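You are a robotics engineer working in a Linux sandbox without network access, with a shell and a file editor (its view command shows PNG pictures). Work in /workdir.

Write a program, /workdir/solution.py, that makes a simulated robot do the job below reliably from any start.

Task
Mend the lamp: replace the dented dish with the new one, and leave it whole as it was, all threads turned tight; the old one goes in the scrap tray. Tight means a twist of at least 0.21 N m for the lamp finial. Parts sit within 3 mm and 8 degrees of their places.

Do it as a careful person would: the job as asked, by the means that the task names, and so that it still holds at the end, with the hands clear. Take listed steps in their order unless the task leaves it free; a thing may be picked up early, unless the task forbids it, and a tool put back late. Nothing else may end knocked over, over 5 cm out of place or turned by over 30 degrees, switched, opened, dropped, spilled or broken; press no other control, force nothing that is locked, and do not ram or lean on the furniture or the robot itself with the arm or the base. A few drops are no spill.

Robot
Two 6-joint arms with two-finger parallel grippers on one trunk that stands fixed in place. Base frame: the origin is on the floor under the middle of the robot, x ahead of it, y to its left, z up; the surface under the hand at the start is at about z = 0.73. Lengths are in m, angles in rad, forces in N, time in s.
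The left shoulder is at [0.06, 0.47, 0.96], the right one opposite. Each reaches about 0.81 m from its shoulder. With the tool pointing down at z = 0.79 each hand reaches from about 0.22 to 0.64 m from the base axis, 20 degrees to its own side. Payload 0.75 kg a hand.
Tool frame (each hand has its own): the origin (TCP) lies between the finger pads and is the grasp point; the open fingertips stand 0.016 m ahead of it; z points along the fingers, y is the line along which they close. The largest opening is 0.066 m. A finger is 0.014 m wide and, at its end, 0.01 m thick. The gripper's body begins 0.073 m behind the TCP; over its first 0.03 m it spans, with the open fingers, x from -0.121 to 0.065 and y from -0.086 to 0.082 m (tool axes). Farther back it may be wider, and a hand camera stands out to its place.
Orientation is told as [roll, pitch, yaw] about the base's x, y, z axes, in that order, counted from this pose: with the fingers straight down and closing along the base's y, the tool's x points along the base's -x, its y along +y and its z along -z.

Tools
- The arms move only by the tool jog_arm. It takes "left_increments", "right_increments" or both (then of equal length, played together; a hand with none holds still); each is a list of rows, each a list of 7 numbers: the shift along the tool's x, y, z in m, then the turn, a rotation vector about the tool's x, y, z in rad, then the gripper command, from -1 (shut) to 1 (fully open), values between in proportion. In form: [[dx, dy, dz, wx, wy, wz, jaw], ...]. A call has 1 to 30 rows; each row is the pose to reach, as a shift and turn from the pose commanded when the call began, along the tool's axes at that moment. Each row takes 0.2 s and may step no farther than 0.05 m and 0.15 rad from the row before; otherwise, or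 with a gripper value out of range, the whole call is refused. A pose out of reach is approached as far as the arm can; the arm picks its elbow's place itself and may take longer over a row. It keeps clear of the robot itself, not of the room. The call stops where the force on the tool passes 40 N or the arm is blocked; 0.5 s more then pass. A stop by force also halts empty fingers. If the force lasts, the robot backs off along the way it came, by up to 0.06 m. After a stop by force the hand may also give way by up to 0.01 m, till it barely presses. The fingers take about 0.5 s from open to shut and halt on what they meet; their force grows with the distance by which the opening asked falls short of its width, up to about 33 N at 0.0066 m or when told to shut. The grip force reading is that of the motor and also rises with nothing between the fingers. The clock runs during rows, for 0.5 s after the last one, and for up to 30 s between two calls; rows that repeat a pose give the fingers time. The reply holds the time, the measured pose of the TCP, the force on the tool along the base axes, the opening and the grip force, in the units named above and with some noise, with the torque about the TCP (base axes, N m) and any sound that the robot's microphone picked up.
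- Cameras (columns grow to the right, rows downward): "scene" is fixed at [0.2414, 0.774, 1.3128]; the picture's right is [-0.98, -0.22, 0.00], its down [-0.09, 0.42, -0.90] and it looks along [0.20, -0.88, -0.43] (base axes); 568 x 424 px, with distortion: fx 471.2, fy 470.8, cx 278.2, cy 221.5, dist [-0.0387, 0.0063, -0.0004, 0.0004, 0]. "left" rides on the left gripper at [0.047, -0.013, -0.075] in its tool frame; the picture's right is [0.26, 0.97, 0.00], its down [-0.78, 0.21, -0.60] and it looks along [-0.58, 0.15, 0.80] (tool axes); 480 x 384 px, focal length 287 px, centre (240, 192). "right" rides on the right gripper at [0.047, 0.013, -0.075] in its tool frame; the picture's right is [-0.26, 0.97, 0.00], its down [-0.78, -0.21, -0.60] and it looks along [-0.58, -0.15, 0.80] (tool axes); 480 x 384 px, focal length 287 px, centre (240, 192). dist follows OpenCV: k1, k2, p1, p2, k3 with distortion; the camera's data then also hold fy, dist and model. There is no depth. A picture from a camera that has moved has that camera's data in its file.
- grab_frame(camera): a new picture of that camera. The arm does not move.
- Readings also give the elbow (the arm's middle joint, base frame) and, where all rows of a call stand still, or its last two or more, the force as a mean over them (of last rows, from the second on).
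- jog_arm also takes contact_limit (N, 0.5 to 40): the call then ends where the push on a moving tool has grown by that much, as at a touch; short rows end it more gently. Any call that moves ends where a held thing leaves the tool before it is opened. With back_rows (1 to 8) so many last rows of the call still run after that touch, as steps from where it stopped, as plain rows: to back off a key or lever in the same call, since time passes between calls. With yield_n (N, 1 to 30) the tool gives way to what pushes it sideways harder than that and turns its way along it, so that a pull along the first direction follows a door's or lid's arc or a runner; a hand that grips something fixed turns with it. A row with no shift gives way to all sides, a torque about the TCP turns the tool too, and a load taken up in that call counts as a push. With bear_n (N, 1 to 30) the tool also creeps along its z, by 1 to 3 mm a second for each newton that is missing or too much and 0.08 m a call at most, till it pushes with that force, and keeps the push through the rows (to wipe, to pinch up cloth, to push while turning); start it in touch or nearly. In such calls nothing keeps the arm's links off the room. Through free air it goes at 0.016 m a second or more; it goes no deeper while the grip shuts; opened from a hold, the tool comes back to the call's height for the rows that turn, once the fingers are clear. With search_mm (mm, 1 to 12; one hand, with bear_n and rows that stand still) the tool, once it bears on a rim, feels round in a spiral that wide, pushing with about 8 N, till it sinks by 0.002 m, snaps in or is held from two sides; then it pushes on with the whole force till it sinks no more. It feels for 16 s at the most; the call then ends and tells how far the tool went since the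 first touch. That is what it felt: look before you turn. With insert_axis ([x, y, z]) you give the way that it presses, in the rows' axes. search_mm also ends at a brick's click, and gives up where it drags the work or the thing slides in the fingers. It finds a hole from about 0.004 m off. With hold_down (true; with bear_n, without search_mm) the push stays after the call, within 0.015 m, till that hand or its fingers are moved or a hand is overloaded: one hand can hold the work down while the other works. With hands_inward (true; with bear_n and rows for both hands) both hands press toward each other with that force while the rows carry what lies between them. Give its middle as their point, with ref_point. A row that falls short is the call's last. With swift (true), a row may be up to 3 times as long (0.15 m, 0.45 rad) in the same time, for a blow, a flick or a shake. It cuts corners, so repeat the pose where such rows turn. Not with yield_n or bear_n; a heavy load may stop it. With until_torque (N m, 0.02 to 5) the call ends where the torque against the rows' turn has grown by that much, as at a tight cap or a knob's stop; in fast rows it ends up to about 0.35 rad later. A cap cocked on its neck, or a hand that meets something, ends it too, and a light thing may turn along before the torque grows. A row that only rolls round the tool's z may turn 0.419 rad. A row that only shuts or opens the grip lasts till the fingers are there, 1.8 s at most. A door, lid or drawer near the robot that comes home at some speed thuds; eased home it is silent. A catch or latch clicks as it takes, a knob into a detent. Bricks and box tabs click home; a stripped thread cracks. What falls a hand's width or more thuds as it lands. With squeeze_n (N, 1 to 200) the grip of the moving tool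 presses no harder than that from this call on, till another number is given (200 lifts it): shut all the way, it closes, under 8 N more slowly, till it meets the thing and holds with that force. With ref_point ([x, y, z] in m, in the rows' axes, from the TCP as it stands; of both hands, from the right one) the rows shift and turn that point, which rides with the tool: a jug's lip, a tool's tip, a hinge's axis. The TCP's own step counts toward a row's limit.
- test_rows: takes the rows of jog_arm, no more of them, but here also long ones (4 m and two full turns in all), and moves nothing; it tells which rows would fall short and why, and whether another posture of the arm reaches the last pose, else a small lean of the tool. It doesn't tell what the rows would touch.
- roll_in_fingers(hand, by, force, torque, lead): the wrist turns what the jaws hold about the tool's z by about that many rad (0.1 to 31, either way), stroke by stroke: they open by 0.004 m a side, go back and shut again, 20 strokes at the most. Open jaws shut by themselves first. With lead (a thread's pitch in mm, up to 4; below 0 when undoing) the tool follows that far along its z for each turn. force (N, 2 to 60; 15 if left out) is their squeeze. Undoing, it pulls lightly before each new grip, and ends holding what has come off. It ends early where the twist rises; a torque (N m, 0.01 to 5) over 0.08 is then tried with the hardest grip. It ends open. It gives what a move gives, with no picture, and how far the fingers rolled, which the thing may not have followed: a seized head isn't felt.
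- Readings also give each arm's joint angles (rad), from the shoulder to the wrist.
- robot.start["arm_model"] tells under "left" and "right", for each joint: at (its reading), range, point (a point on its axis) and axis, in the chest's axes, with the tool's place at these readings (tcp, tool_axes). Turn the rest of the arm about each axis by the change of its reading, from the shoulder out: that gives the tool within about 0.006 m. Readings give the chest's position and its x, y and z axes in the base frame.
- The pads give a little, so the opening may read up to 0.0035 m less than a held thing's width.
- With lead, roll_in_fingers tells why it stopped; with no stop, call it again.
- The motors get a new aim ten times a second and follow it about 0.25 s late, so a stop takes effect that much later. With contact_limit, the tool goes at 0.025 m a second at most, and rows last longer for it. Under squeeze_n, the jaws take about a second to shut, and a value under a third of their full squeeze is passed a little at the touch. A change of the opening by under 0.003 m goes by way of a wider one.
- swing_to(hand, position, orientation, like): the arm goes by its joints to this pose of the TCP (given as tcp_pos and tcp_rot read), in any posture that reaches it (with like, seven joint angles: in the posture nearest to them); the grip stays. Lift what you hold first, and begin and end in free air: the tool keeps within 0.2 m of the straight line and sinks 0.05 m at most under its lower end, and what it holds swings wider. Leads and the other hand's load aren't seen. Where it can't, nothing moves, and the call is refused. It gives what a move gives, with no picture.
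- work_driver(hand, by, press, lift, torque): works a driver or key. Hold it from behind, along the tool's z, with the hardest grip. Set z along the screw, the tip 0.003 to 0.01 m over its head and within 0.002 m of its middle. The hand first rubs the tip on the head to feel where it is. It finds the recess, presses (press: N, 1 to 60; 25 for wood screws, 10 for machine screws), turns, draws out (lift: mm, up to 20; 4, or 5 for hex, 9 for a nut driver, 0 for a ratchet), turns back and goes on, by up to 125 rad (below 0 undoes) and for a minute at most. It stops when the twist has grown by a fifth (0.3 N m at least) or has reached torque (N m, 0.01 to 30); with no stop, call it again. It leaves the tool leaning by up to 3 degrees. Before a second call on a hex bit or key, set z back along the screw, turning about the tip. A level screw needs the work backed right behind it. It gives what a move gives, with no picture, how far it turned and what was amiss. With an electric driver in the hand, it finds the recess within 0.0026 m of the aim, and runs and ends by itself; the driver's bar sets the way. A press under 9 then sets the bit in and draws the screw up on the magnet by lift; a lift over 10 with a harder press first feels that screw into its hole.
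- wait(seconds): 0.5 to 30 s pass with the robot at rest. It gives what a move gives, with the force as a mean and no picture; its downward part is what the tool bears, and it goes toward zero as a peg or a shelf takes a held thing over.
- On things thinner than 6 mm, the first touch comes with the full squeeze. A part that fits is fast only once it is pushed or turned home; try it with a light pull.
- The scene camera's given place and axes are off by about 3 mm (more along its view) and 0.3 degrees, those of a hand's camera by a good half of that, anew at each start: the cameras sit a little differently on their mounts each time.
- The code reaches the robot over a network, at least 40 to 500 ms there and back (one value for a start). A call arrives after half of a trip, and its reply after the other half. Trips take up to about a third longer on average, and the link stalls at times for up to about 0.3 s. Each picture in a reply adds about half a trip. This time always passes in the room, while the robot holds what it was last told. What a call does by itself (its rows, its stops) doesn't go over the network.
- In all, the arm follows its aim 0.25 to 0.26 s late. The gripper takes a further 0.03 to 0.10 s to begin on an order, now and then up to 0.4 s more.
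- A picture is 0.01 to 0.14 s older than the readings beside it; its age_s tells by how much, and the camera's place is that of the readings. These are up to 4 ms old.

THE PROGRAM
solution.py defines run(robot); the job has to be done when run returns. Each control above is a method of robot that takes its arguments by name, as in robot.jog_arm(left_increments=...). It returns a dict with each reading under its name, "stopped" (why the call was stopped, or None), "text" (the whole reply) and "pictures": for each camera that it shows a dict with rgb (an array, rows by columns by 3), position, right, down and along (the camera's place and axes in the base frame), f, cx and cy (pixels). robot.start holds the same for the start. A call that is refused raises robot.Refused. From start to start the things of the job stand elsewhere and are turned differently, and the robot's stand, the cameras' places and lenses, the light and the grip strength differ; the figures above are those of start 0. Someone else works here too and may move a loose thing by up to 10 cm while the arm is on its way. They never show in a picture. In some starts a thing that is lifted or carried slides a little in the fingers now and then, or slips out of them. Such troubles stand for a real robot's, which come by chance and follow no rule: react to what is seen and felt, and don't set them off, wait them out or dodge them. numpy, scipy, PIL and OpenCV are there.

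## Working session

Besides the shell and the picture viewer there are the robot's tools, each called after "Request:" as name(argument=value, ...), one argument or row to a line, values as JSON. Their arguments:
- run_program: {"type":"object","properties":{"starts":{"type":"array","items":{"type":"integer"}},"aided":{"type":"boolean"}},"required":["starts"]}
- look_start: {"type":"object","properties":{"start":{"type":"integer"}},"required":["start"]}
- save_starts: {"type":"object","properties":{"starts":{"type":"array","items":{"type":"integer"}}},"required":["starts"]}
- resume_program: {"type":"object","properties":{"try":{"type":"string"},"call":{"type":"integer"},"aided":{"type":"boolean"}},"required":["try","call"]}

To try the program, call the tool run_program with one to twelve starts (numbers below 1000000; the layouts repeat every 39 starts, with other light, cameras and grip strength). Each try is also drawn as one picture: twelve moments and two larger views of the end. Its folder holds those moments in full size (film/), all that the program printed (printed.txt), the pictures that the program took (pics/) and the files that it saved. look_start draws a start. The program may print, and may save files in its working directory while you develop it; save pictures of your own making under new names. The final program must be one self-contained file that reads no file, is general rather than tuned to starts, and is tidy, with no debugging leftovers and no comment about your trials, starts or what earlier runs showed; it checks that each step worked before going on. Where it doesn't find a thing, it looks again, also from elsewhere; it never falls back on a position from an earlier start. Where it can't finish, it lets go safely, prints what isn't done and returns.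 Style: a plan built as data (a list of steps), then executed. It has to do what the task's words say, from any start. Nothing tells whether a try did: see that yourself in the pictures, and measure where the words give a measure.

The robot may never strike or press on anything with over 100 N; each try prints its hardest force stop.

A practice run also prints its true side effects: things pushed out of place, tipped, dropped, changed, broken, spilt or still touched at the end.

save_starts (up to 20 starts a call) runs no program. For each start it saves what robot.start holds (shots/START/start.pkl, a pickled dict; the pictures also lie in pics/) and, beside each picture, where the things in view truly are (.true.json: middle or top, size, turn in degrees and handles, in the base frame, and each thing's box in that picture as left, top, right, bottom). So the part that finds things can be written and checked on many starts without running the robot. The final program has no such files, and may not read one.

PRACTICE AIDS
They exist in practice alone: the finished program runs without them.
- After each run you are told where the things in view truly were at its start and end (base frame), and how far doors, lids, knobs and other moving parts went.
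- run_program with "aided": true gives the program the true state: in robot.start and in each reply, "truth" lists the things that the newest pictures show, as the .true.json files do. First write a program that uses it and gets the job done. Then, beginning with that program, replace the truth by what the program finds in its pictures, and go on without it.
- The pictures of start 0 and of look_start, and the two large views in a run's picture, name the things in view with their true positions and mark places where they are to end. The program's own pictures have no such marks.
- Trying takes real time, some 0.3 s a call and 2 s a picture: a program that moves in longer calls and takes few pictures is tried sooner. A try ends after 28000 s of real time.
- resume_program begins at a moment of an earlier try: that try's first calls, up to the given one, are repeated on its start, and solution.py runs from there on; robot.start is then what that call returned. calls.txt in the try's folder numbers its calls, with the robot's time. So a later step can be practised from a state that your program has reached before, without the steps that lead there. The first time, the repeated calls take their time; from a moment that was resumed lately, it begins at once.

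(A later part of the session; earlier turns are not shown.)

```bash
cd /workdir; wc -l dev/src/*; cat dev/src/g_steps.py
```

```text
   97 dev/src/a_geom.py
  197 dev/src/b_shapes.py
  159 dev/src/c_vision.py
  288 dev/src/d_arm.py
  311 dev/src/e_job.py
  430 dev/src/f_handle.py
  332 dev/src/g_steps.py
 1814 total
# ---------------------------------------------------------------- the steps of the job

# Twist as read, N m: where the finial meets its seat, and where it is nearly as tight as asked.
SNUG, STIFF = 0.12, 0.19
NUDGE = 0.08          # a step in tightening


class Job(Handler):
    def __init__(self, robot):
        super().__init__(robot)
        self.spouts = 0.0       # which way the dented dish pointed
        self.lean = 0.0         # of the hand that turns the finial

    def turner(self):
        return self.call(self.nearest(self.at['lamp'].p))

    @property
    def sweep(self):
        """Half of a stroke. An upright hand rolls; a leaning one has to swing round the lamp."""
        return 0.8 if self.lean else 2.75

    def outward(self, arm):
        return arm.heading_to(self.at['lamp'].p)

    def swung(self, arm):
        """How far the hand is turned from the middle of a stroke."""
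        return wrap(bearing(arm.tool.R[:, 1]) - TURN / 4 - self.outward(arm))

    def choose_lean(self, arm, least=0.0, spare=0.022):
        """The hand leans no more than it takes to have some stretch to spare all through a stroke."""
        base = self.at['lamp'] + (ROD_TIP + 0.006) * UP
        for self.lean in [lean for lean in (0.0, *np.arange(0.12, 0.8, 0.04)) if lean >= least]:
            headings = self.outward(arm) + self.sweep * np.array([-1, 0, 1])
            if all(arm.reaches(grip_pose('finial', base, heading, self.lean), spare) for heading in headings):
                return self.lean
        raise Trouble('the finial is out of reach')

    def swing(self, arm, by, **options):
        """Turns the hand about the lamp's axis, anticlockwise from above. Returns why it stopped."""
        if not self.lean:
            return arm.roll(-by, **options)
        start, axis = arm.tool, self.at['lamp'].p
        angles = np.linspace(0, by, int(abs(by) / 0.08) + 2)[1:]
        return arm.follow([arm.solve(start.turned(rot(angle * UP), axis))[0] for angle in angles], **options)

    def stroke(self, arm, by, **options):
        """Swings with the finial in the fingers, and counts how far it went. Returns why it stopped."""
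        before = self.swung(arm)
        stopped = self.swing(arm, by, **options)
        self.undone += self.swung(arm) - before
        return stopped

    def round_finial(self, arm):
        self.reach_for(arm, 'finial', lambda: (self.outward(arm), self.choose_lean(arm)))

    def regrip(self, arm, start, squeeze):
        """Swings the open fingers toward this start of a stroke and grips the finial there.
        Returns how far the foot has turned since the last look."""
        self.choose_lean(arm, self.lean, 0.012)
        yaw, start = self.at['lamp'].yaw, np.clip(start, -self.sweep, self.sweep)
        self.swing(arm, start - self.swung(arm))
        for _ in range(3):
            self.centre(arm, 'finial', self.outward(arm) + start, self.lean)
            if self.grasp(arm, 'finial', squeeze):
                spun = wrap(self.at['lamp'].yaw - yaw, SPOUTS)
                self.undone -= spun * bool(self.undone)
                return spun
            arm.open()
        raise Trouble('the fingers get no hold on the finial')

    def unscrew(self, arm):
        """Unscrews the finial, stroke by stroke, and lifts it off with a grip too light to lift the lamp."""
        self.round_finial(arm)
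        for press in (8, 12, 16) * (not self.undone):
            self.regrip(arm, -np.pi, FIRM)
            arm.press_down(press, 0.01)
            self.swing(arm, 1.2, **arm.pressing(press))
            self.undone = 1.2 * (arm.twist() > -STIFF)
            arm.open()
            if self.undone:
                break
        if not self.undone:
            raise Trouble('the finial does not come loose')
        last = THREAD - 1.2 * self.sweep      # the last stroke spans the thread's end, past which the finial is loose
        while self.undone < last - 0.2 * self.sweep:
            self.regrip(arm, -np.pi, CARRY)
            self.stroke(arm, min(2 * self.sweep, last - self.undone), **arm.pressing(3))
            arm.open()
        self.regrip(arm, -np.pi, LIGHT)
        self.stroke(arm, 2 * self.sweep)
        self.lift(arm, 'finial')
        if not arm.holds(PARTS['finial'].grip):
            arm.load = None
            raise Trouble('the finial is still on its thread')
        arm.shut(CARRY)

    def set_aside(self, part):
        """Takes the top part off the lamp and stands it on the board."""
        if part in self.stack:
            arm = self.turner()
            self.unscrew(arm) if part == 'finial' else self.take(arm, part)
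            self.park(arm)

    def scrap(self, part):
        """Takes the top part off the lamp and lays it in the tray."""
        if part in self.stack:
            self.spouts = self.at['lamp'].yaw
        arm = self.carrier(part, ('tray', self.at['tray']), self.arms, LEANS)
        self.visit(arm, 'tray', lambda: self.overlook(arm, 'tray'))
        if self.in_tray(part):
            return
        self.take(arm, part, [('tray', self.at['tray'])])
        arm.recall('tray')
        bases = self.bases_at(arm, self.at['tray'].p + 0.004 * UP)
        base = cheapest(bases, self.put_costs(arm, bases, 'tray'), 'reach the tray')
        self.travel(arm, self.holding(arm, base + 0.08 * UP))
        self.check_hold(arm)
        self.set_down(arm, base)
        self.visit(arm, 'tray', lambda: self.overlook(arm, 'tray'))
        if not self.look(arm, part) or not self.in_tray(part):
            raise Trouble(f'the {part} does not lie in the tray')

    def fetch_dish(self, arm, part):
        """Takes the dish so that its spouts can point as the old ones did. The dish will hide the lamp,
        so the hand first looks at the rod from where it will hold the dish."""
        way = []

        def viewpoint():
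            costs = [2 * lean + self.grip_costs(arm, part, ('lamp', self.seat(part)), lean, self.spouts + HEADINGS)
                     + np.tile(self.grip_costs(arm, part, self.home(part), lean, self.at[part].yaw + HEADINGS)
                               .reshape(5, -1).min(0), 5) for lean in LEANS]
            way[:] = cheapest([(self.spouts + turn, lean) for lean in LEANS for turn in HEADINGS], np.ravel(costs),
                              f'bring the {part} to the lamp')
            return self.rod_view(arm, grip_pose(part, self.at['lamp'] + (ROD_TIP + 0.04) * UP, *way))

        self.visit(arm, 'lamp', viewpoint)
        arm.move(self.rod_view(arm, grip_pose(part, self.at['lamp'] + (ROD_TIP + 0.004) * UP, *way)))
        self.look_again(arm, 'lamp')
        self.take(arm, part, leans=way[1:], turn=way[0] - self.spouts)

    def points_right(self):
        return abs(wrap(self.at['lamp'].yaw - self.spouts, SPOUTS)) < 0.12

    def fit_on(self, part):
        """Takes a part from the board and slides it down the rod."""
        dish = 'dish' in part
        if part in self.stack[:-1] or part in self.stack and (not dish or self.points_right()):
            return
        self.set_aside(part)
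        end = 'lamp', self.seat(part)
        arm = self.carrier(part, end, self.arms, LEANS[:6])
        self.fetch_dish(arm, part) if dish else self.take(arm, part, [end])
        turns = np.array(sorted(wrap(HEADINGS), key=abs))
        yaw = self.onto_rod(arm, self.spouts + turns[np.abs(wrap(turns, SPOUTS)) < 0.01] if dish else self.yaws.get(part, 0.0) + turns)
        arm.move(arm.tool + min(0.006 - self.height_over(arm, self.seat(part)), 0) * UP, pace=0.3)
        self.lower(arm, self.seat(part))
        if dish:
            self.at['lamp'] = upright(self.at['lamp'].p, yaw)
        self.let_go(arm, 'lamp')
        self.check_top(arm, part)
        if part not in self.stack or dish and not self.points_right():
            raise Trouble(f'the {part} does not sit in its place')

    def turn_down(self, arm):
        """One stroke of screwing the finial on. Tells whether it came to its seat."""
        stopped = self.stroke(arm, -self.sweep - self.swung(arm), until_torque=SNUG, **arm.pressing(3))
        return self.undone < TURN and (stopped or arm.twist() > 1.3 * SNUG)

    def start_thread(self, arm):
        """Takes the finial from the board, and gives it its first stroke on the rod before letting go."""
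        arm.recall('lamp')
        leans = [self.choose_lean(arm)]
        self.take(self.carrier('finial', ('lamp', self.seat('finial')), [arm], leans), 'finial', leans=leans)
        self.onto_thread(arm, (arm.tool @ arm.load_pose).yaw - self.swung(arm) + self.sweep)
        if abs(arm.lean - self.lean) > 0.07:
            raise Trouble('the finial has slid in the fingers')
        self.undone = THREAD
        self.turn_down(arm)
        self.sight_rod(arm)
        if norm(self.off_tip(arm)[:2]) > 0.002:
            raise Trouble('the finial has left its thread')
        self.stack.append('finial')
        arm.load = None
        arm.open()

    def screw_on(self):
        """Sets the finial on the rod and turns it down until it is snug."""
        arm = self.turner()
        self.round_finial(arm) if 'finial' in self.stack else self.start_thread(arm)
        while self.undone > -2 * TURN:
            self.regrip(arm, np.pi, CARRY)
            snug = self.turn_down(arm)
            arm.open()
            if snug:
                self.undone = 0.0
                arm.move(self.stand_off(arm, 'finial', 'lamp', arm.tool))
                return
        raise Trouble('the finial turns without coming to its seat')

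    def tighten(self):
        """Turns the finial on in small steps, pressing so that the foot stays, until it has gone so far
        against a stiff twist that the pads slip, which they do at well over the twist asked."""
        arm = self.turner()
        self.round_finial(arm)
        self.regrip(arm, 4 * NUDGE, FIRM)
        gone, press = 0.0, 8
        for _ in range(16):
            axis, stiff = arm.tool.inv @ self.at['lamp'], []
            arm.press_down(press, 0.01)
            while len(stiff) < 9 and sum(stiff) < 6:
                arm.nudge(-NUDGE, axis, **arm.pressing(press))
                stiff.append(arm.twist() > STIFF)
            arm.open()
            spun = abs(self.regrip(arm, 4 * NUDGE, FIRM))
            gone = gone * any(stiff) + NUDGE * sum(stiff) - spun
            press = min(press + 4 * (spun > 0.15), 16)
            if gone > 0.7:
                arm.open()
                arm.move(self.stand_off(arm, 'finial', 'lamp', arm.tool))
                return
        raise Trouble('the finial does not get tight')

    def stand_back(self):
        """Takes the hands away, one of them to where it sees the whole lamp."""
        arm = self.turner()
        self.visit(arm, 'lamp', lambda: self.overlook(arm, 'lamp'))

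    def strip(self, height=BOARD):
        """Takes off the lamp what can overhang a part that lies at this height."""
        while PARTS[self.stack[-1]].grip and self.seat(self.stack[-1]).p[2] > height:
            top = self.stack[-1]
            self.scrap(top) if top == 'dented dish' else self.set_aside(top)

    def track_down(self, part):
        """Finds a part that has fallen: on the open board, in the lamp's dish, or hidden under that."""
        self.astray.add(part)
        arm = self.nearest(self.at['lamp'].p)
        try:
            self.find(arm, part)
        except Trouble:
            self.strip(self.seat('new dish').p[2])
            if not self.find_in_dish(part):
                self.strip()
                self.find(arm, part)

    def apart(self, one, other):
        return norm((self.at[one].p - self.at[other].p)[:2])

    def make_room(self, part):
        """Moves the things round a part, the nearest first, until a hand can get at it."""
        for name in sorted(set(self.at) - {part, 'tray'}, key=partial(self.apart, part)):
            if self.apart(part, name) > 0.25 or min(self.shift_costs(part)) < LAST_RESORT:
                break
            if name == 'lamp':
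                self.strip(self.at[part].p[2])
            elif not self.in_tray(name) and min(self.shift_costs(name)) < LAST_RESORT:
                self.shift(name)

    def retrieve(self, part):
        """Leaves a part that has had a fall where and how it can be taken for its next step."""
        cramped = 'dish' not in part and self.apart(part, 'lamp') < 0.13
        if cramped:
            self.strip(self.at[part].p[2])
        for _ in range(6):
            flipped = 'dish' in part and self.at[part].z[2] < 0
            if not (cramped or fallen(self.at[part])) or part == 'dented dish' and (flipped or self.in_tray(part)):
                return
            if flipped:
                break
            self.make_room(part)
            self.shift(part)
            cramped = False
        raise Trouble(f'the {part} cannot be stood up')

    def recover(self):
        """After a failed step: leaves the hands empty and clear, and every part at a known place. A part that
        went astray may have slid back onto the lamp, and its top one may have fallen off."""
        self.empty_hands()
        if not self.board.any():
            return
        top = PARTS[self.stack[-1]]
        nexts = [part for part in self.missing() if abs(PARTS[part].seat - top.seat - top.height) < MM]
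        if nexts or top.grip:
            self.review_top((nexts or self.stack)[-1])
        for part in self.missing():
            self.track_down(part)
        for part in sorted(self.astray & set(self.at)):
            self.retrieve(part)
        self.astray &= {'dented dish'}

    def withdraw(self):
        self.empty_hands()
        for arm in self.arms:
            self.go_to(arm, REST)


PLAN = [
    ('find the lamp, the new dish and the tray', Job.survey),
    ('unscrew the finial', Job.set_aside, 'finial'),
    ('take off the collar', Job.set_aside, 'collar'),
    ('take off the short stem', Job.set_aside, 'short stem'),
    ('lay the dented dish in the tray', Job.scrap, 'dented dish'),
    ('put on the new dish', Job.fit_on, 'new dish'),
    ('put on the short stem', Job.fit_on, 'short stem'),
    ('put on the collar', Job.fit_on, 'collar'),
    ('screw on the finial', Job.screw_on),
    ('tighten the finial', Job.tighten),
    ('take the hands away and look the lamp over', Job.stand_back),
]
TRIES = 7             # of any one step


def run(robot):
    job, done, failures = Job(robot), [], Counter()
    while failures[len(done)] < TRIES:
        try:
            if failures:
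                job.recover()
            for name, step, *arguments in PLAN:
                if name not in done or step is Job.fit_on:      # a recovery may have taken parts off again
                    step(job, *arguments)
                    done += [name] * (name not in done)
            print('The lamp is mended.')
            return
        except (Trouble, robot.Refused) as trouble:
            print(f'Could not {PLAN[len(done)][0]}: {trouble}')
            failures[len(done)] += 1
    try:
        job.withdraw()
    except (Trouble, robot.Refused) as trouble:
        print(f'Could not withdraw: {trouble}')
    print('Not done: ' + '; '.join(name for name, *_ in PLAN[len(done):]))
```

```bash
cd /workdir; cat dev/src/f_handle.py
```

```text
# ---------------------------------------------------------------- taking and placing a part

LEANS = np.arange(0, 0.95, 0.1)
LOW_LEANS = (-0.52, 0.85)           # how far the hand can lean back and forward just over the board
RIGHTS_ITSELF = 0.55                # a part let go with up to this tilt rocks upright
LIGHT, CARRY, FIRM = 10, 20, 60     # squeeze, N
EMPTY = 0.01                        # fingers that have shut this far hold nothing


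def by_ends(base, hand):
    """Whether the fingers close along the axis of a part that is at base."""
    return abs(base.z @ hand.R[:, 1]) > 0.7


def grip_of(part, base, hand):
    kind = PARTS[part]
    if by_ends(base, hand):
        return Grip(kind.height / 2, 0.009, kind.height, min(kind.height + 0.018, OPEN))
    return kind.fallen_grip if fallen(base) and not ('dish' in part and base.z[2] > 0) else kind.grip


def grip_pose(part, base, heading, lean):
    """The hand's pose when it holds a part that is at base, with the fingertips clear of what it lies on."""
    hand, slant = hand_pose([0, 0, 0], heading, lean), abs(np.sin(lean))
    level, ahead, _, _ = grip_of(part, base, hand)
    hand += base((level + 0.005 * slant * (not fallen(base))) * UP)
    if fallen(base):
        room = hand.p[2] - lowest(part, base) - 0.0015 - 0.007 * slant
        ahead = max(ahead, 0.016 - room / np.cos(lean))
    return hand + -ahead * hand.z


def beyond_leans(lean):
    return lean - np.clip(lean, *LOW_LEANS)


class Handler(Bench):
    """An end of a part's way is given as (thing that it lies on or in, the part's pose there)."""

    def headroom(self, part, thing):
        """How far a part has to rise to be clear of its place."""
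        return ROD_TIP + 0.008 - self.level(part) if thing == 'lamp' else 0.03

    def stand_off(self, arm, part, thing, grip):
        """The pose behind a grip from which the hand looks, and to which it draws back."""
        height = PARTS[part].height
        top = max(height, ROD_TIP - self.level(part)) if thing == 'lamp' else height + 0.04 * (thing == 'tray')
        return arm.within_reach(grip + (PARTS[part].grip.level + PARTS[part].grip.ahead - top - 0.045) * grip.z)

    def grip_costs(self, arm, part, end, lean, headings=HEADINGS):
        thing, base = end
        solids, grips = self.solids(thing), [grip_pose(part, base, heading, lean) for heading in headings]
        costs = sum(arm.strain([grip + rise * UP for grip in grips], solids, 0.015, grip_of(part, base, grips[0]).opening)
                    for rise in (0, self.headroom(part, thing)))
        for k in np.flatnonzero(np.isfinite(costs)):
            costs[k] += 0.3 * arm.strain([self.stand_off(arm, part, thing, grips[k])], solids)[0]
        return costs

    def way_costs(self, arm, part, ends, leans):
        """A part keeps its lean in the fingers, so the arm and lean have to suit all ends of its way."""
        return [2 * lean + sum(self.grip_costs(arm, part, end, lean).min() for end in ends) for lean in leans]

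    def best_way(self, part, ends, arms, leans=LEANS):
        costs = np.ravel([self.way_costs(arm, part, ends, leans) for arm in arms])
        return cheapest([(arm, lean) for arm in arms for lean in leans], costs, f'carry the {part}')

    def carrier(self, part, end, arms, leans):
        """The arm that takes the part to this end. If none can, the part is first put within reach."""
        try:
            arm = self.best_way(part, [self.home(part), end], arms, leans)[0]
        except Trouble:
            arm = self.best_way(part, [end], arms, leans)[0]
            giver = self.call(self.best_way(part, [self.home(part)], self.arms)[0])
            self.take(giver, part)
            self.park(giver, arm, lambda bases: min(self.way_costs(arm, part, [(part, bases[0]), end], leans)))
        return self.call(arm)

    def visit(self, arm, thing, viewpoint):
        """Goes to look at a thing, until it is where the viewpoint was chosen for."""
        arm.recall(thing)
        for _ in range(5):
            before = self.at[thing].p
            self.travel(arm, viewpoint())
            if not self.look(arm, thing):
                self.find(arm, thing)
            elif norm(self.at[thing].p - before) < 0.012:
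                return
        raise Trouble(f'the {thing} could not be made out')

    def centre(self, arm, part, heading, lean):
        """With the open fingers round a part, looks once more and sets them exactly."""
        thing, before = self.home(part)
        if not self.look_again(arm, thing) or norm(self.home(part)[1].p - before.p) > 0.012:
            raise Trouble(f'the {part} is not between the fingers')
        arm.settle(grip_pose(part, self.home(part)[1], heading, lean),
                   (0.0005, 0.001, 0.002) if thing == 'lamp' and part == 'finial' else (0.001, 0.001, 0.0015))

    def reach_for(self, arm, part, choose):
        """Brings the open fingers round a part; choose() gives the heading and lean for its present place."""
        thing, way = self.home(part)[0], []

        def viewpoint():
            way[:] = choose()
            return self.stand_off(arm, part, thing, grip_pose(part, self.home(part)[1], *way))

        self.visit(arm, thing, viewpoint)
        base = self.home(part)[1]
        if grip_of(part, base, arm.tool).opening < OPEN:
            arm.open(grip_of(part, base, arm.tool).opening)
        arm.move(grip_pose(part, base, *way))
        self.centre(arm, part, *way)

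    def grasp(self, arm, part, squeeze):
        base = self.home(part)[1]
        arm.shut(squeeze)
        return arm.read('width') > EMPTY if fallen(base) else arm.holds(PARTS[part].grip)

    def lift(self, arm, part):
        """Raises the gripped part clear of its place, and makes sure that it came along."""
        thing, base = self.home(part)
        held, across = arm.tool.inv @ base, np.array([1, 0, 1])
        spot = held(grip_of(part, base, arm.tool).level * UP)
        squared = unit(held.z * (1 - across if by_ends(base, arm.tool) else across))
        arm.load, arm.load_pose = part, held.turned(turn_onto(held.z, squared), spot) + spot * (across - 1)
        if thing == 'lamp':
            self.yaws.setdefault(self.stack.pop(), base.yaw)
        else:
            del self.at[part]
        arm.move(arm.tool + (self.headroom(part, thing) + 0.012) * UP, pace=0.3)
        self.check_hold(arm)

    def pick(self, arm, part, choose):
        self.reach_for(arm, part, choose)
        if not self.grasp(arm, part, CARRY):
            raise Trouble(f'the fingers did not shut on the {part}')
        self.lift(arm, part)

    def take(self, arm, part, ends=(), leans=LEANS, turn=None):
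        """Picks a part up with a lean that suits these ends too; a dish at this turn from a spout."""
        def choose():
            if fallen(self.home(part)[1]) and part != 'dented dish':
                raise Trouble(f'the {part} does not stand upright')
            lean = self.best_way(part, [self.home(part), *ends], [arm], leans)[1]
            headings = HEADINGS if turn is None else self.at[part].yaw + turn + SPOUTS * np.arange(5)
            return cheapest(headings, self.grip_costs(arm, part, self.home(part), lean, headings), f'take the {part}'), lean

        self.pick(arm, part, choose)

    def check_hold(self, arm):
        """Finds how the part sits in the fingers. Returns the picture, with the hand and the part covered."""
        part = arm.load
        if arm.read('width') < EMPTY:
            raise Dropped(f'the {part} slipped out of the fingers')
        picture = arm.picture(covered=False)
        if 'dish' in part:
            picture.cover_fingers(arm.read('width'))
        axes = np.kron(np.eye(2), arm.tool.R)
        same, slid = (picture.search(model_of(part), [arm.tool @ arm.load_pose], axes @ np.diag(spread) ** 2 @ axes.T)
                      for spread in ([0.0015, 0.0007, 0.0015, 0.015, 0.02, 0.02], [0.005, 0.0007, 0.005, 0.015, 0.18, 0.06]))
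        fit = slid if slid.score > same.score + 0.06 else same
        if fit.score > 0.3:
            arm.load_pose = arm.tool.inv @ fit.pose
        elif part not in self.astray:
            raise Trouble(f'the {part} cannot be made out in the fingers')
        arm.cover_hand(picture)
        return picture

    def holding(self, arm, base):
        """The hand's pose that has the held part at base."""
        return base @ arm.load_pose.inv

    def bases_at(self, arm, place):
        """The poses, one for each yaw, in which the held part can be let go at a place: as near to upright as
        the hand can lean, or else lying."""
        held = arm.load_pose
        lean = np.arctan2(-held.z[0], -held.z[2])
        tilt = beyond_leans(lean)
        if abs(tilt) > RIGHTS_ITSELF:
            tilt = np.sign(lean) * PARTS[arm.load].tilts[0]
            tilt += beyond_leans(lean - tilt)
        base = resting(arm.load, FINGERS_DOWN @ held.R if by_ends(held, Pose()) else rot(tilt * held.R[1]))
        return [upright(place, yaw) @ base for yaw in HEADINGS[::2]]

    def put_costs(self, arm, bases, ignore=None):
        solids = self.solids(ignore)
        return sum(arm.strain([self.holding(arm, base + rise * UP) for base in bases], solids) for rise in (0, 0.08))

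    def height_over(self, arm, base):
        return lowest(arm.load, arm.tool @ arm.load_pose) - lowest(arm.load, base)

    def let_go(self, arm, thing):
        """Opens the fingers and draws them back from the part."""
        part, arm.load = arm.load, None
        arm.open(PARTS[part].grip.opening)
        arm.move(self.stand_off(arm, part, thing, arm.tool))
        if PARTS[part].grip.opening < OPEN:
            arm.open()

    def lower(self, arm, base):
        """Lowers the held part until it rests, which has to be at about the height of base."""
        for _ in range(2):
            arm.press_down(3, max(self.height_over(arm, base), 0) + 0.014)
            if self.height_over(arm, base) < 0.004:
                break
        if abs(self.height_over(arm, base)) > (0.03 if arm.load in self.astray else 0.01):
            raise Trouble(f'the {arm.load} ends {self.height_over(arm, base):.3f} m above its place')

    def set_down(self, arm, base):
        """Puts the held part on what is below it, at about base."""
        part = arm.load
        arm.settle(self.holding(arm, base + 0.014 * UP), 0.003)
        self.lower(arm, base)
        self.at[part] = Pose(arm.tool(arm.load_pose.p), base.R)
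        self.let_go(arm, part)
        if not (self.inspect(arm, part) if part in self.astray else self.look_again(arm, part)):
            self.at.pop(part, None)
            raise Trouble(f'the {part} is not where it was put')

    def room(self, part):
        """For each cell of the board, how much of it would stay free round the part."""
        return cv2.distanceTransform(self.board * (1 - self.taken), cv2.DIST_L2, 5) * CELL - PATCH[part][0]

    def free_places(self, part, arms):
        """Places on the board for a part, within reach of these arms, the best first."""
        def short_of(space, least, ample):
            return np.where(space < least, np.inf, 25 * np.maximum(ample - space, 0))

        costs = short_of(self.room(part), 0.015, 0.05) + 2 * norm((GRID - self.at['lamp'].p)[..., :2])
        for name, pose in self.at.items():
            away = np.linalg.norm((GRID - pose.p)[..., :2], 6 if name == 'tray' else 2, -1) - PATCH[name][0] - PATCH[part][0]
            costs += short_of(away, 0.025, 0.06 if name == 'tray' else 0.1 if name == 'lamp' else 0.08)
        if 'dish' not in part:
            for _, hand_over in islice(self.free_places('new dish', self.arms), 1):
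                costs += 30 * np.maximum(0.15 - norm((GRID - hand_over)[..., :2]), 0)
        for arm in arms:
            costs += short_of(0.68 - norm((GRID - arm.shoulder)[..., :2]), 0, 0.12)
        while np.isfinite(costs.min()):
            cost, place = costs.min(), GRID.reshape(-1, 3)[costs.argmin()]
            costs[norm(GRID - place) < 0.025] = np.inf
            yield cost, place + self.at['lamp'].p[2] * UP

    def park(self, arm, taker=None, onward=lambda bases: 0):
        """Puts the held part on a free place of the board. onward tells what the poses there cost its next taker."""
        part = arm.load
        for _ in range(5):
            choices, costs = [], []
            for cost, place in self.free_places(part, {arm, taker or arm}):
                if cost > min(costs, default=np.inf):
                    break
                bases = self.bases_at(arm, place)
                choices += [(place, base) for base in bases]
                costs += list(cost + self.put_costs(arm, bases) + onward(bases))
            place, base = cheapest(choices, costs, f'put the {part} down', np.inf)
            self.travel(arm, self.holding(arm, base + 0.08 * UP))
            bare, other = self.board_view(self.check_hold(arm))
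            away = norm((GRID - place)[..., :2])
            self.taken = np.where(away < 0.12, np.maximum(self.taken, other) * (1 - bare), self.taken)
            if self.room(part).flat[away.argmin()] >= 0.015:
                return self.set_down(arm, base)
        raise Trouble(f'there is no room for the {part}')

    def turnovers(self, arm, part, base, leans=np.linspace(*LOW_LEANS, 9), skews=(0.0, -0.3, 0.3)):
        """The headings and leans for taking a part that lies any way, and their costs. These count the tilt with
        which it would be put down again: little enough to right itself, or else no more than lying."""
        if abs(base.z[2]) > 0.97:
            along, skew = HEADINGS, 0.0
        else:
            along, skew = bearing(base.z) + np.tile([0, np.pi], len(skews)), np.repeat(skews, 2)
        tilts = np.arctan2(norm(base.z[:2]) * np.cos(along - bearing(base.z)), base.z[2])
        ways, costs = [], []
        for lean in leans:
            left = np.abs(beyond_leans(wrap(tilts + lean)))
            price = np.where(left < RIGHTS_ITSELF, 30 * np.maximum(left - 0.35, 0), 40 + 30 * np.maximum(left - 1.75, 0))
            ways += [(heading, lean) for heading in along + skew]
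            costs += list(price + 10 * abs(skew) + self.grip_costs(arm, part, (part, base), lean, along + skew))
        return ways, costs

    def any_grips(self, arm, part):
        """The same for a loose part where it is now; one that lies may also be taken by its ends."""
        base = self.at[part]
        ways, costs = self.turnovers(arm, part, base)
        if abs(base.z[2]) < 0.6:
            skew = np.repeat([0.0, -0.3, 0.3], 2)
            headings = bearing(base.z) + np.tile([-TURN / 4, TURN / 4], 3) + skew
            for lean in np.linspace(*LOW_LEANS, 9):
                ways += [(heading, lean) for heading in headings]
                costs += list(50 + 10 * abs(skew) + self.grip_costs(arm, part, (part, base), lean, headings))
        return ways, costs

    def shift(self, part):
        """Moves a loose part to a free place. A fallen one is taken with the hand leaning one way, and put down
        with the hand leaning the other way. If it is upside down or has to be taken by its ends, it ends lying."""
        def onward(bases):
            if bases[0].z[2] > np.cos(RIGHTS_ITSELF + 0.01):
                return 0
            return np.min([[min(self.turnovers(taker, part, base, LOW_LEANS, [0.0])[1]) - 5 for base in bases]
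                           for taker in self.arms], 0)

        arm = self.call(cheapest(self.arms, self.shift_costs(part), f'get at the {part}', np.inf))
        self.pick(arm, part, lambda: cheapest(*self.any_grips(arm, part), f'get at the {part}', np.inf))
        self.park(arm, onward=onward)

    def shift_costs(self, part):
        return [min(self.any_grips(arm, part)[1]) for arm in self.arms]

    def rod_view(self, arm, pose):
        """The pose, shifted level so that the camera sees the rod between the picture's edge and the fingers."""
        to_rod = self.at['lamp'].p + (ROD_TIP - 0.06) * UP - pose(arm.mount.p)
        sight, ahead = pose.R @ [-0.16, 0, 1], np.cross(pose.R[:, 1], UP)
        return arm.within_reach(pose + ahead * ((to_rod - sight * to_rod[2] / sight[2]) @ ahead))

    def over_rod(self, arm, gap, yaw):
        return self.holding(arm, upright(self.at['lamp'].p + (ROD_TIP + gap) * UP, yaw))

    def off_tip(self, arm):
        """Where the held part's bottom is, from the rod's tip."""
        return arm.tool(arm.load_pose.p) - self.at['lamp'].p - ROD_TIP * UP

    def sight_rod(self, arm):
        """Finds the held part and the lamp in one picture. A dish hides the lamp."""
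        picture = self.check_hold(arm)
        if 'dish' not in arm.load and not self.look_again(arm, 'lamp', picture):
            raise Trouble('the lamp is not under the hand')

    def onto_rod(self, arm, yaws):
        """Brings the held part over the rod's tip, with the first of these yaws that suits the arm, and gets
        the rod into its bore. The hand first stands a little aside, where its camera sees the rod."""
        part = arm.load
        arm.recall('lamp')
        costs = arm.strain([self.over_rod(arm, 0.004, yaw) for yaw in yaws], self.solids('lamp'))
        yaw = cheapest(yaws, costs + 0.2 * np.arange(len(yaws)), f'bring the {part} over the rod')
        for _ in range(3):
            above = self.over_rod(arm, 0.028, yaw)
            self.travel(arm, arm.within_reach(above) if 'dish' in part else self.rod_view(arm, above))
            self.sight_rod(arm)
            arm.move(self.over_rod(arm, 0.014, yaw))
            arm.settle(self.over_rod(arm, 0.005, yaw), (0.001, 0.001, 0.002))
            arm.press_down(3, 0.01)
            if self.off_tip(arm)[2] > -0.005:
                arm.press_down(3, 0.008, search_mm=5)
            if self.off_tip(arm)[2] < -0.005:
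                return yaw
            arm.move(arm.tool + 0.02 * UP)
        raise Trouble(f'the {part} does not go onto the rod')

    def onto_thread(self, arm, yaw):
        """Sets the held finial on the rod's tip, where it sinks in only if it is well centred.
        The hand looks while it bears on the tip, and tries again beside each miss."""
        arm.recall('lamp')
        self.travel(arm, self.rod_view(arm, self.over_rod(arm, 0.028, yaw)))
        self.sight_rod(arm)
        goal = self.over_rod(arm, 0.004, yaw)
        for _ in range(8):
            arm.move(goal + 0.008 * UP)
            arm.settle(goal, (0.0007, 0.0007, 0.002))
            arm.press_down(3, 0.022)
            self.sight_rod(arm)
            miss = self.off_tip(arm)
            if norm(miss[:2]) + max(miss[2], -0.0005) < 0.0012:
                return
            goal += miss * [-1, -1, 0] + max(miss[2] - 0.002, 0) * -UP
            arm.move(arm.tool + 0.01 * UP)
        raise Trouble('the finial does not take on its thread')

    def check_top(self, arm, part):
        """Sets the stack by whether a new picture shows the lamp with this part on top or without it.
        Tells whether the lamp could be made out."""
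        picture, before, fits = arm.picture(), self.stack, []
        below = [name for name in self.stack if name != part]
        for self.stack in (below, below + [part]):
            fits.append(self.fit(picture, 'lamp', self.at['lamp'], [0.006, 0.006, 0.004], 0.025, 'dish' in part))
        seated = bool(fits[1].merit > fits[0].merit)
        self.stack = below + [part] * seated if fits[seated].score > FAIR else before
        if fits[seated].score > SURE:
            self.accept(arm, picture, 'lamp', fits[seated])
        return fits[seated].score > FAIR

    def free_hand(self, arm):
        """Takes the hand out of where a step broke off: straight up with a part, backward without."""
        if arm.load and arm.read('width') > EMPTY:
            rise = BOARD + ROD_TIP + 0.03 - lowest(arm.load, arm.tool @ arm.load_pose)
            arm.move(arm.tool + np.clip(rise, 0.01, 0.12) * UP, pace=0.3)
            return
        arm.load = None
        arm.open(min(OPEN, arm.read('width') + 0.026))
        if arm.tool.p[2] < BOARD + 0.29:
            arm.move(arm.tool + -0.075 * arm.tool.z)
        arm.open()

    def review_top(self, part):
        """Goes to see whether this part is on top of the lamp. Returns the arm that looked."""
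        arm = self.call(self.nearest(self.at['lamp'].p))
        arm.recall('lamp')
        for _ in range(3):
            seat = self.seat(part)
            lean = self.best_way(part, [('lamp', seat)], [arm])[1]
            heading = cheapest(HEADINGS, self.grip_costs(arm, part, ('lamp', seat), lean), 'look at the lamp')
            self.travel(arm, self.stand_off(arm, part, 'lamp', grip_pose(part, seat, heading, lean)))
            if self.check_top(arm, part):
                return arm
            self.find(arm, 'lamp')
        raise Trouble('the lamp cannot be made out')

    def find_in_dish(self, part):
        """Searches the bowl of the dish on top of the lamp for a part. Tells whether it lies there."""
        dish = self.stack[-1]
        if 'dish' not in dish:
            return False
        picture, floor = self.review_top(dish).picture(), self.seat(dish) + 0.01 * UP
        fits = [self.fit(picture, part, floor + rot(angle * UP) @ [0.03, 0, 0], [0.007, 0.007, 0.003], 0.012, any_way=True)
                for angle in HEADINGS[::5]]
        fits = [fit for fit in fits if fit.score > SURE and norm((middle(part, fit.pose) - floor.p)[:2]) > 0.022]
        if fits:
            self.at[part] = best_of(fits).pose
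        return bool(fits)

    def missing(self):
        return [part for part in PARTS if part not in self.stack and part not in self.at]

    def empty_hands(self):
        for arm in self.arms:
            self.free_hand(arm)
        for arm in self.arms:
            if arm.load:
                self.astray.add(arm.load)
                self.park(arm)

    def in_tray(self, part):
        return part in self.at and all(np.abs(self.at['tray'].inv(middle(part, self.at[part]))) < [0.025, 0.025, 0.04])
```

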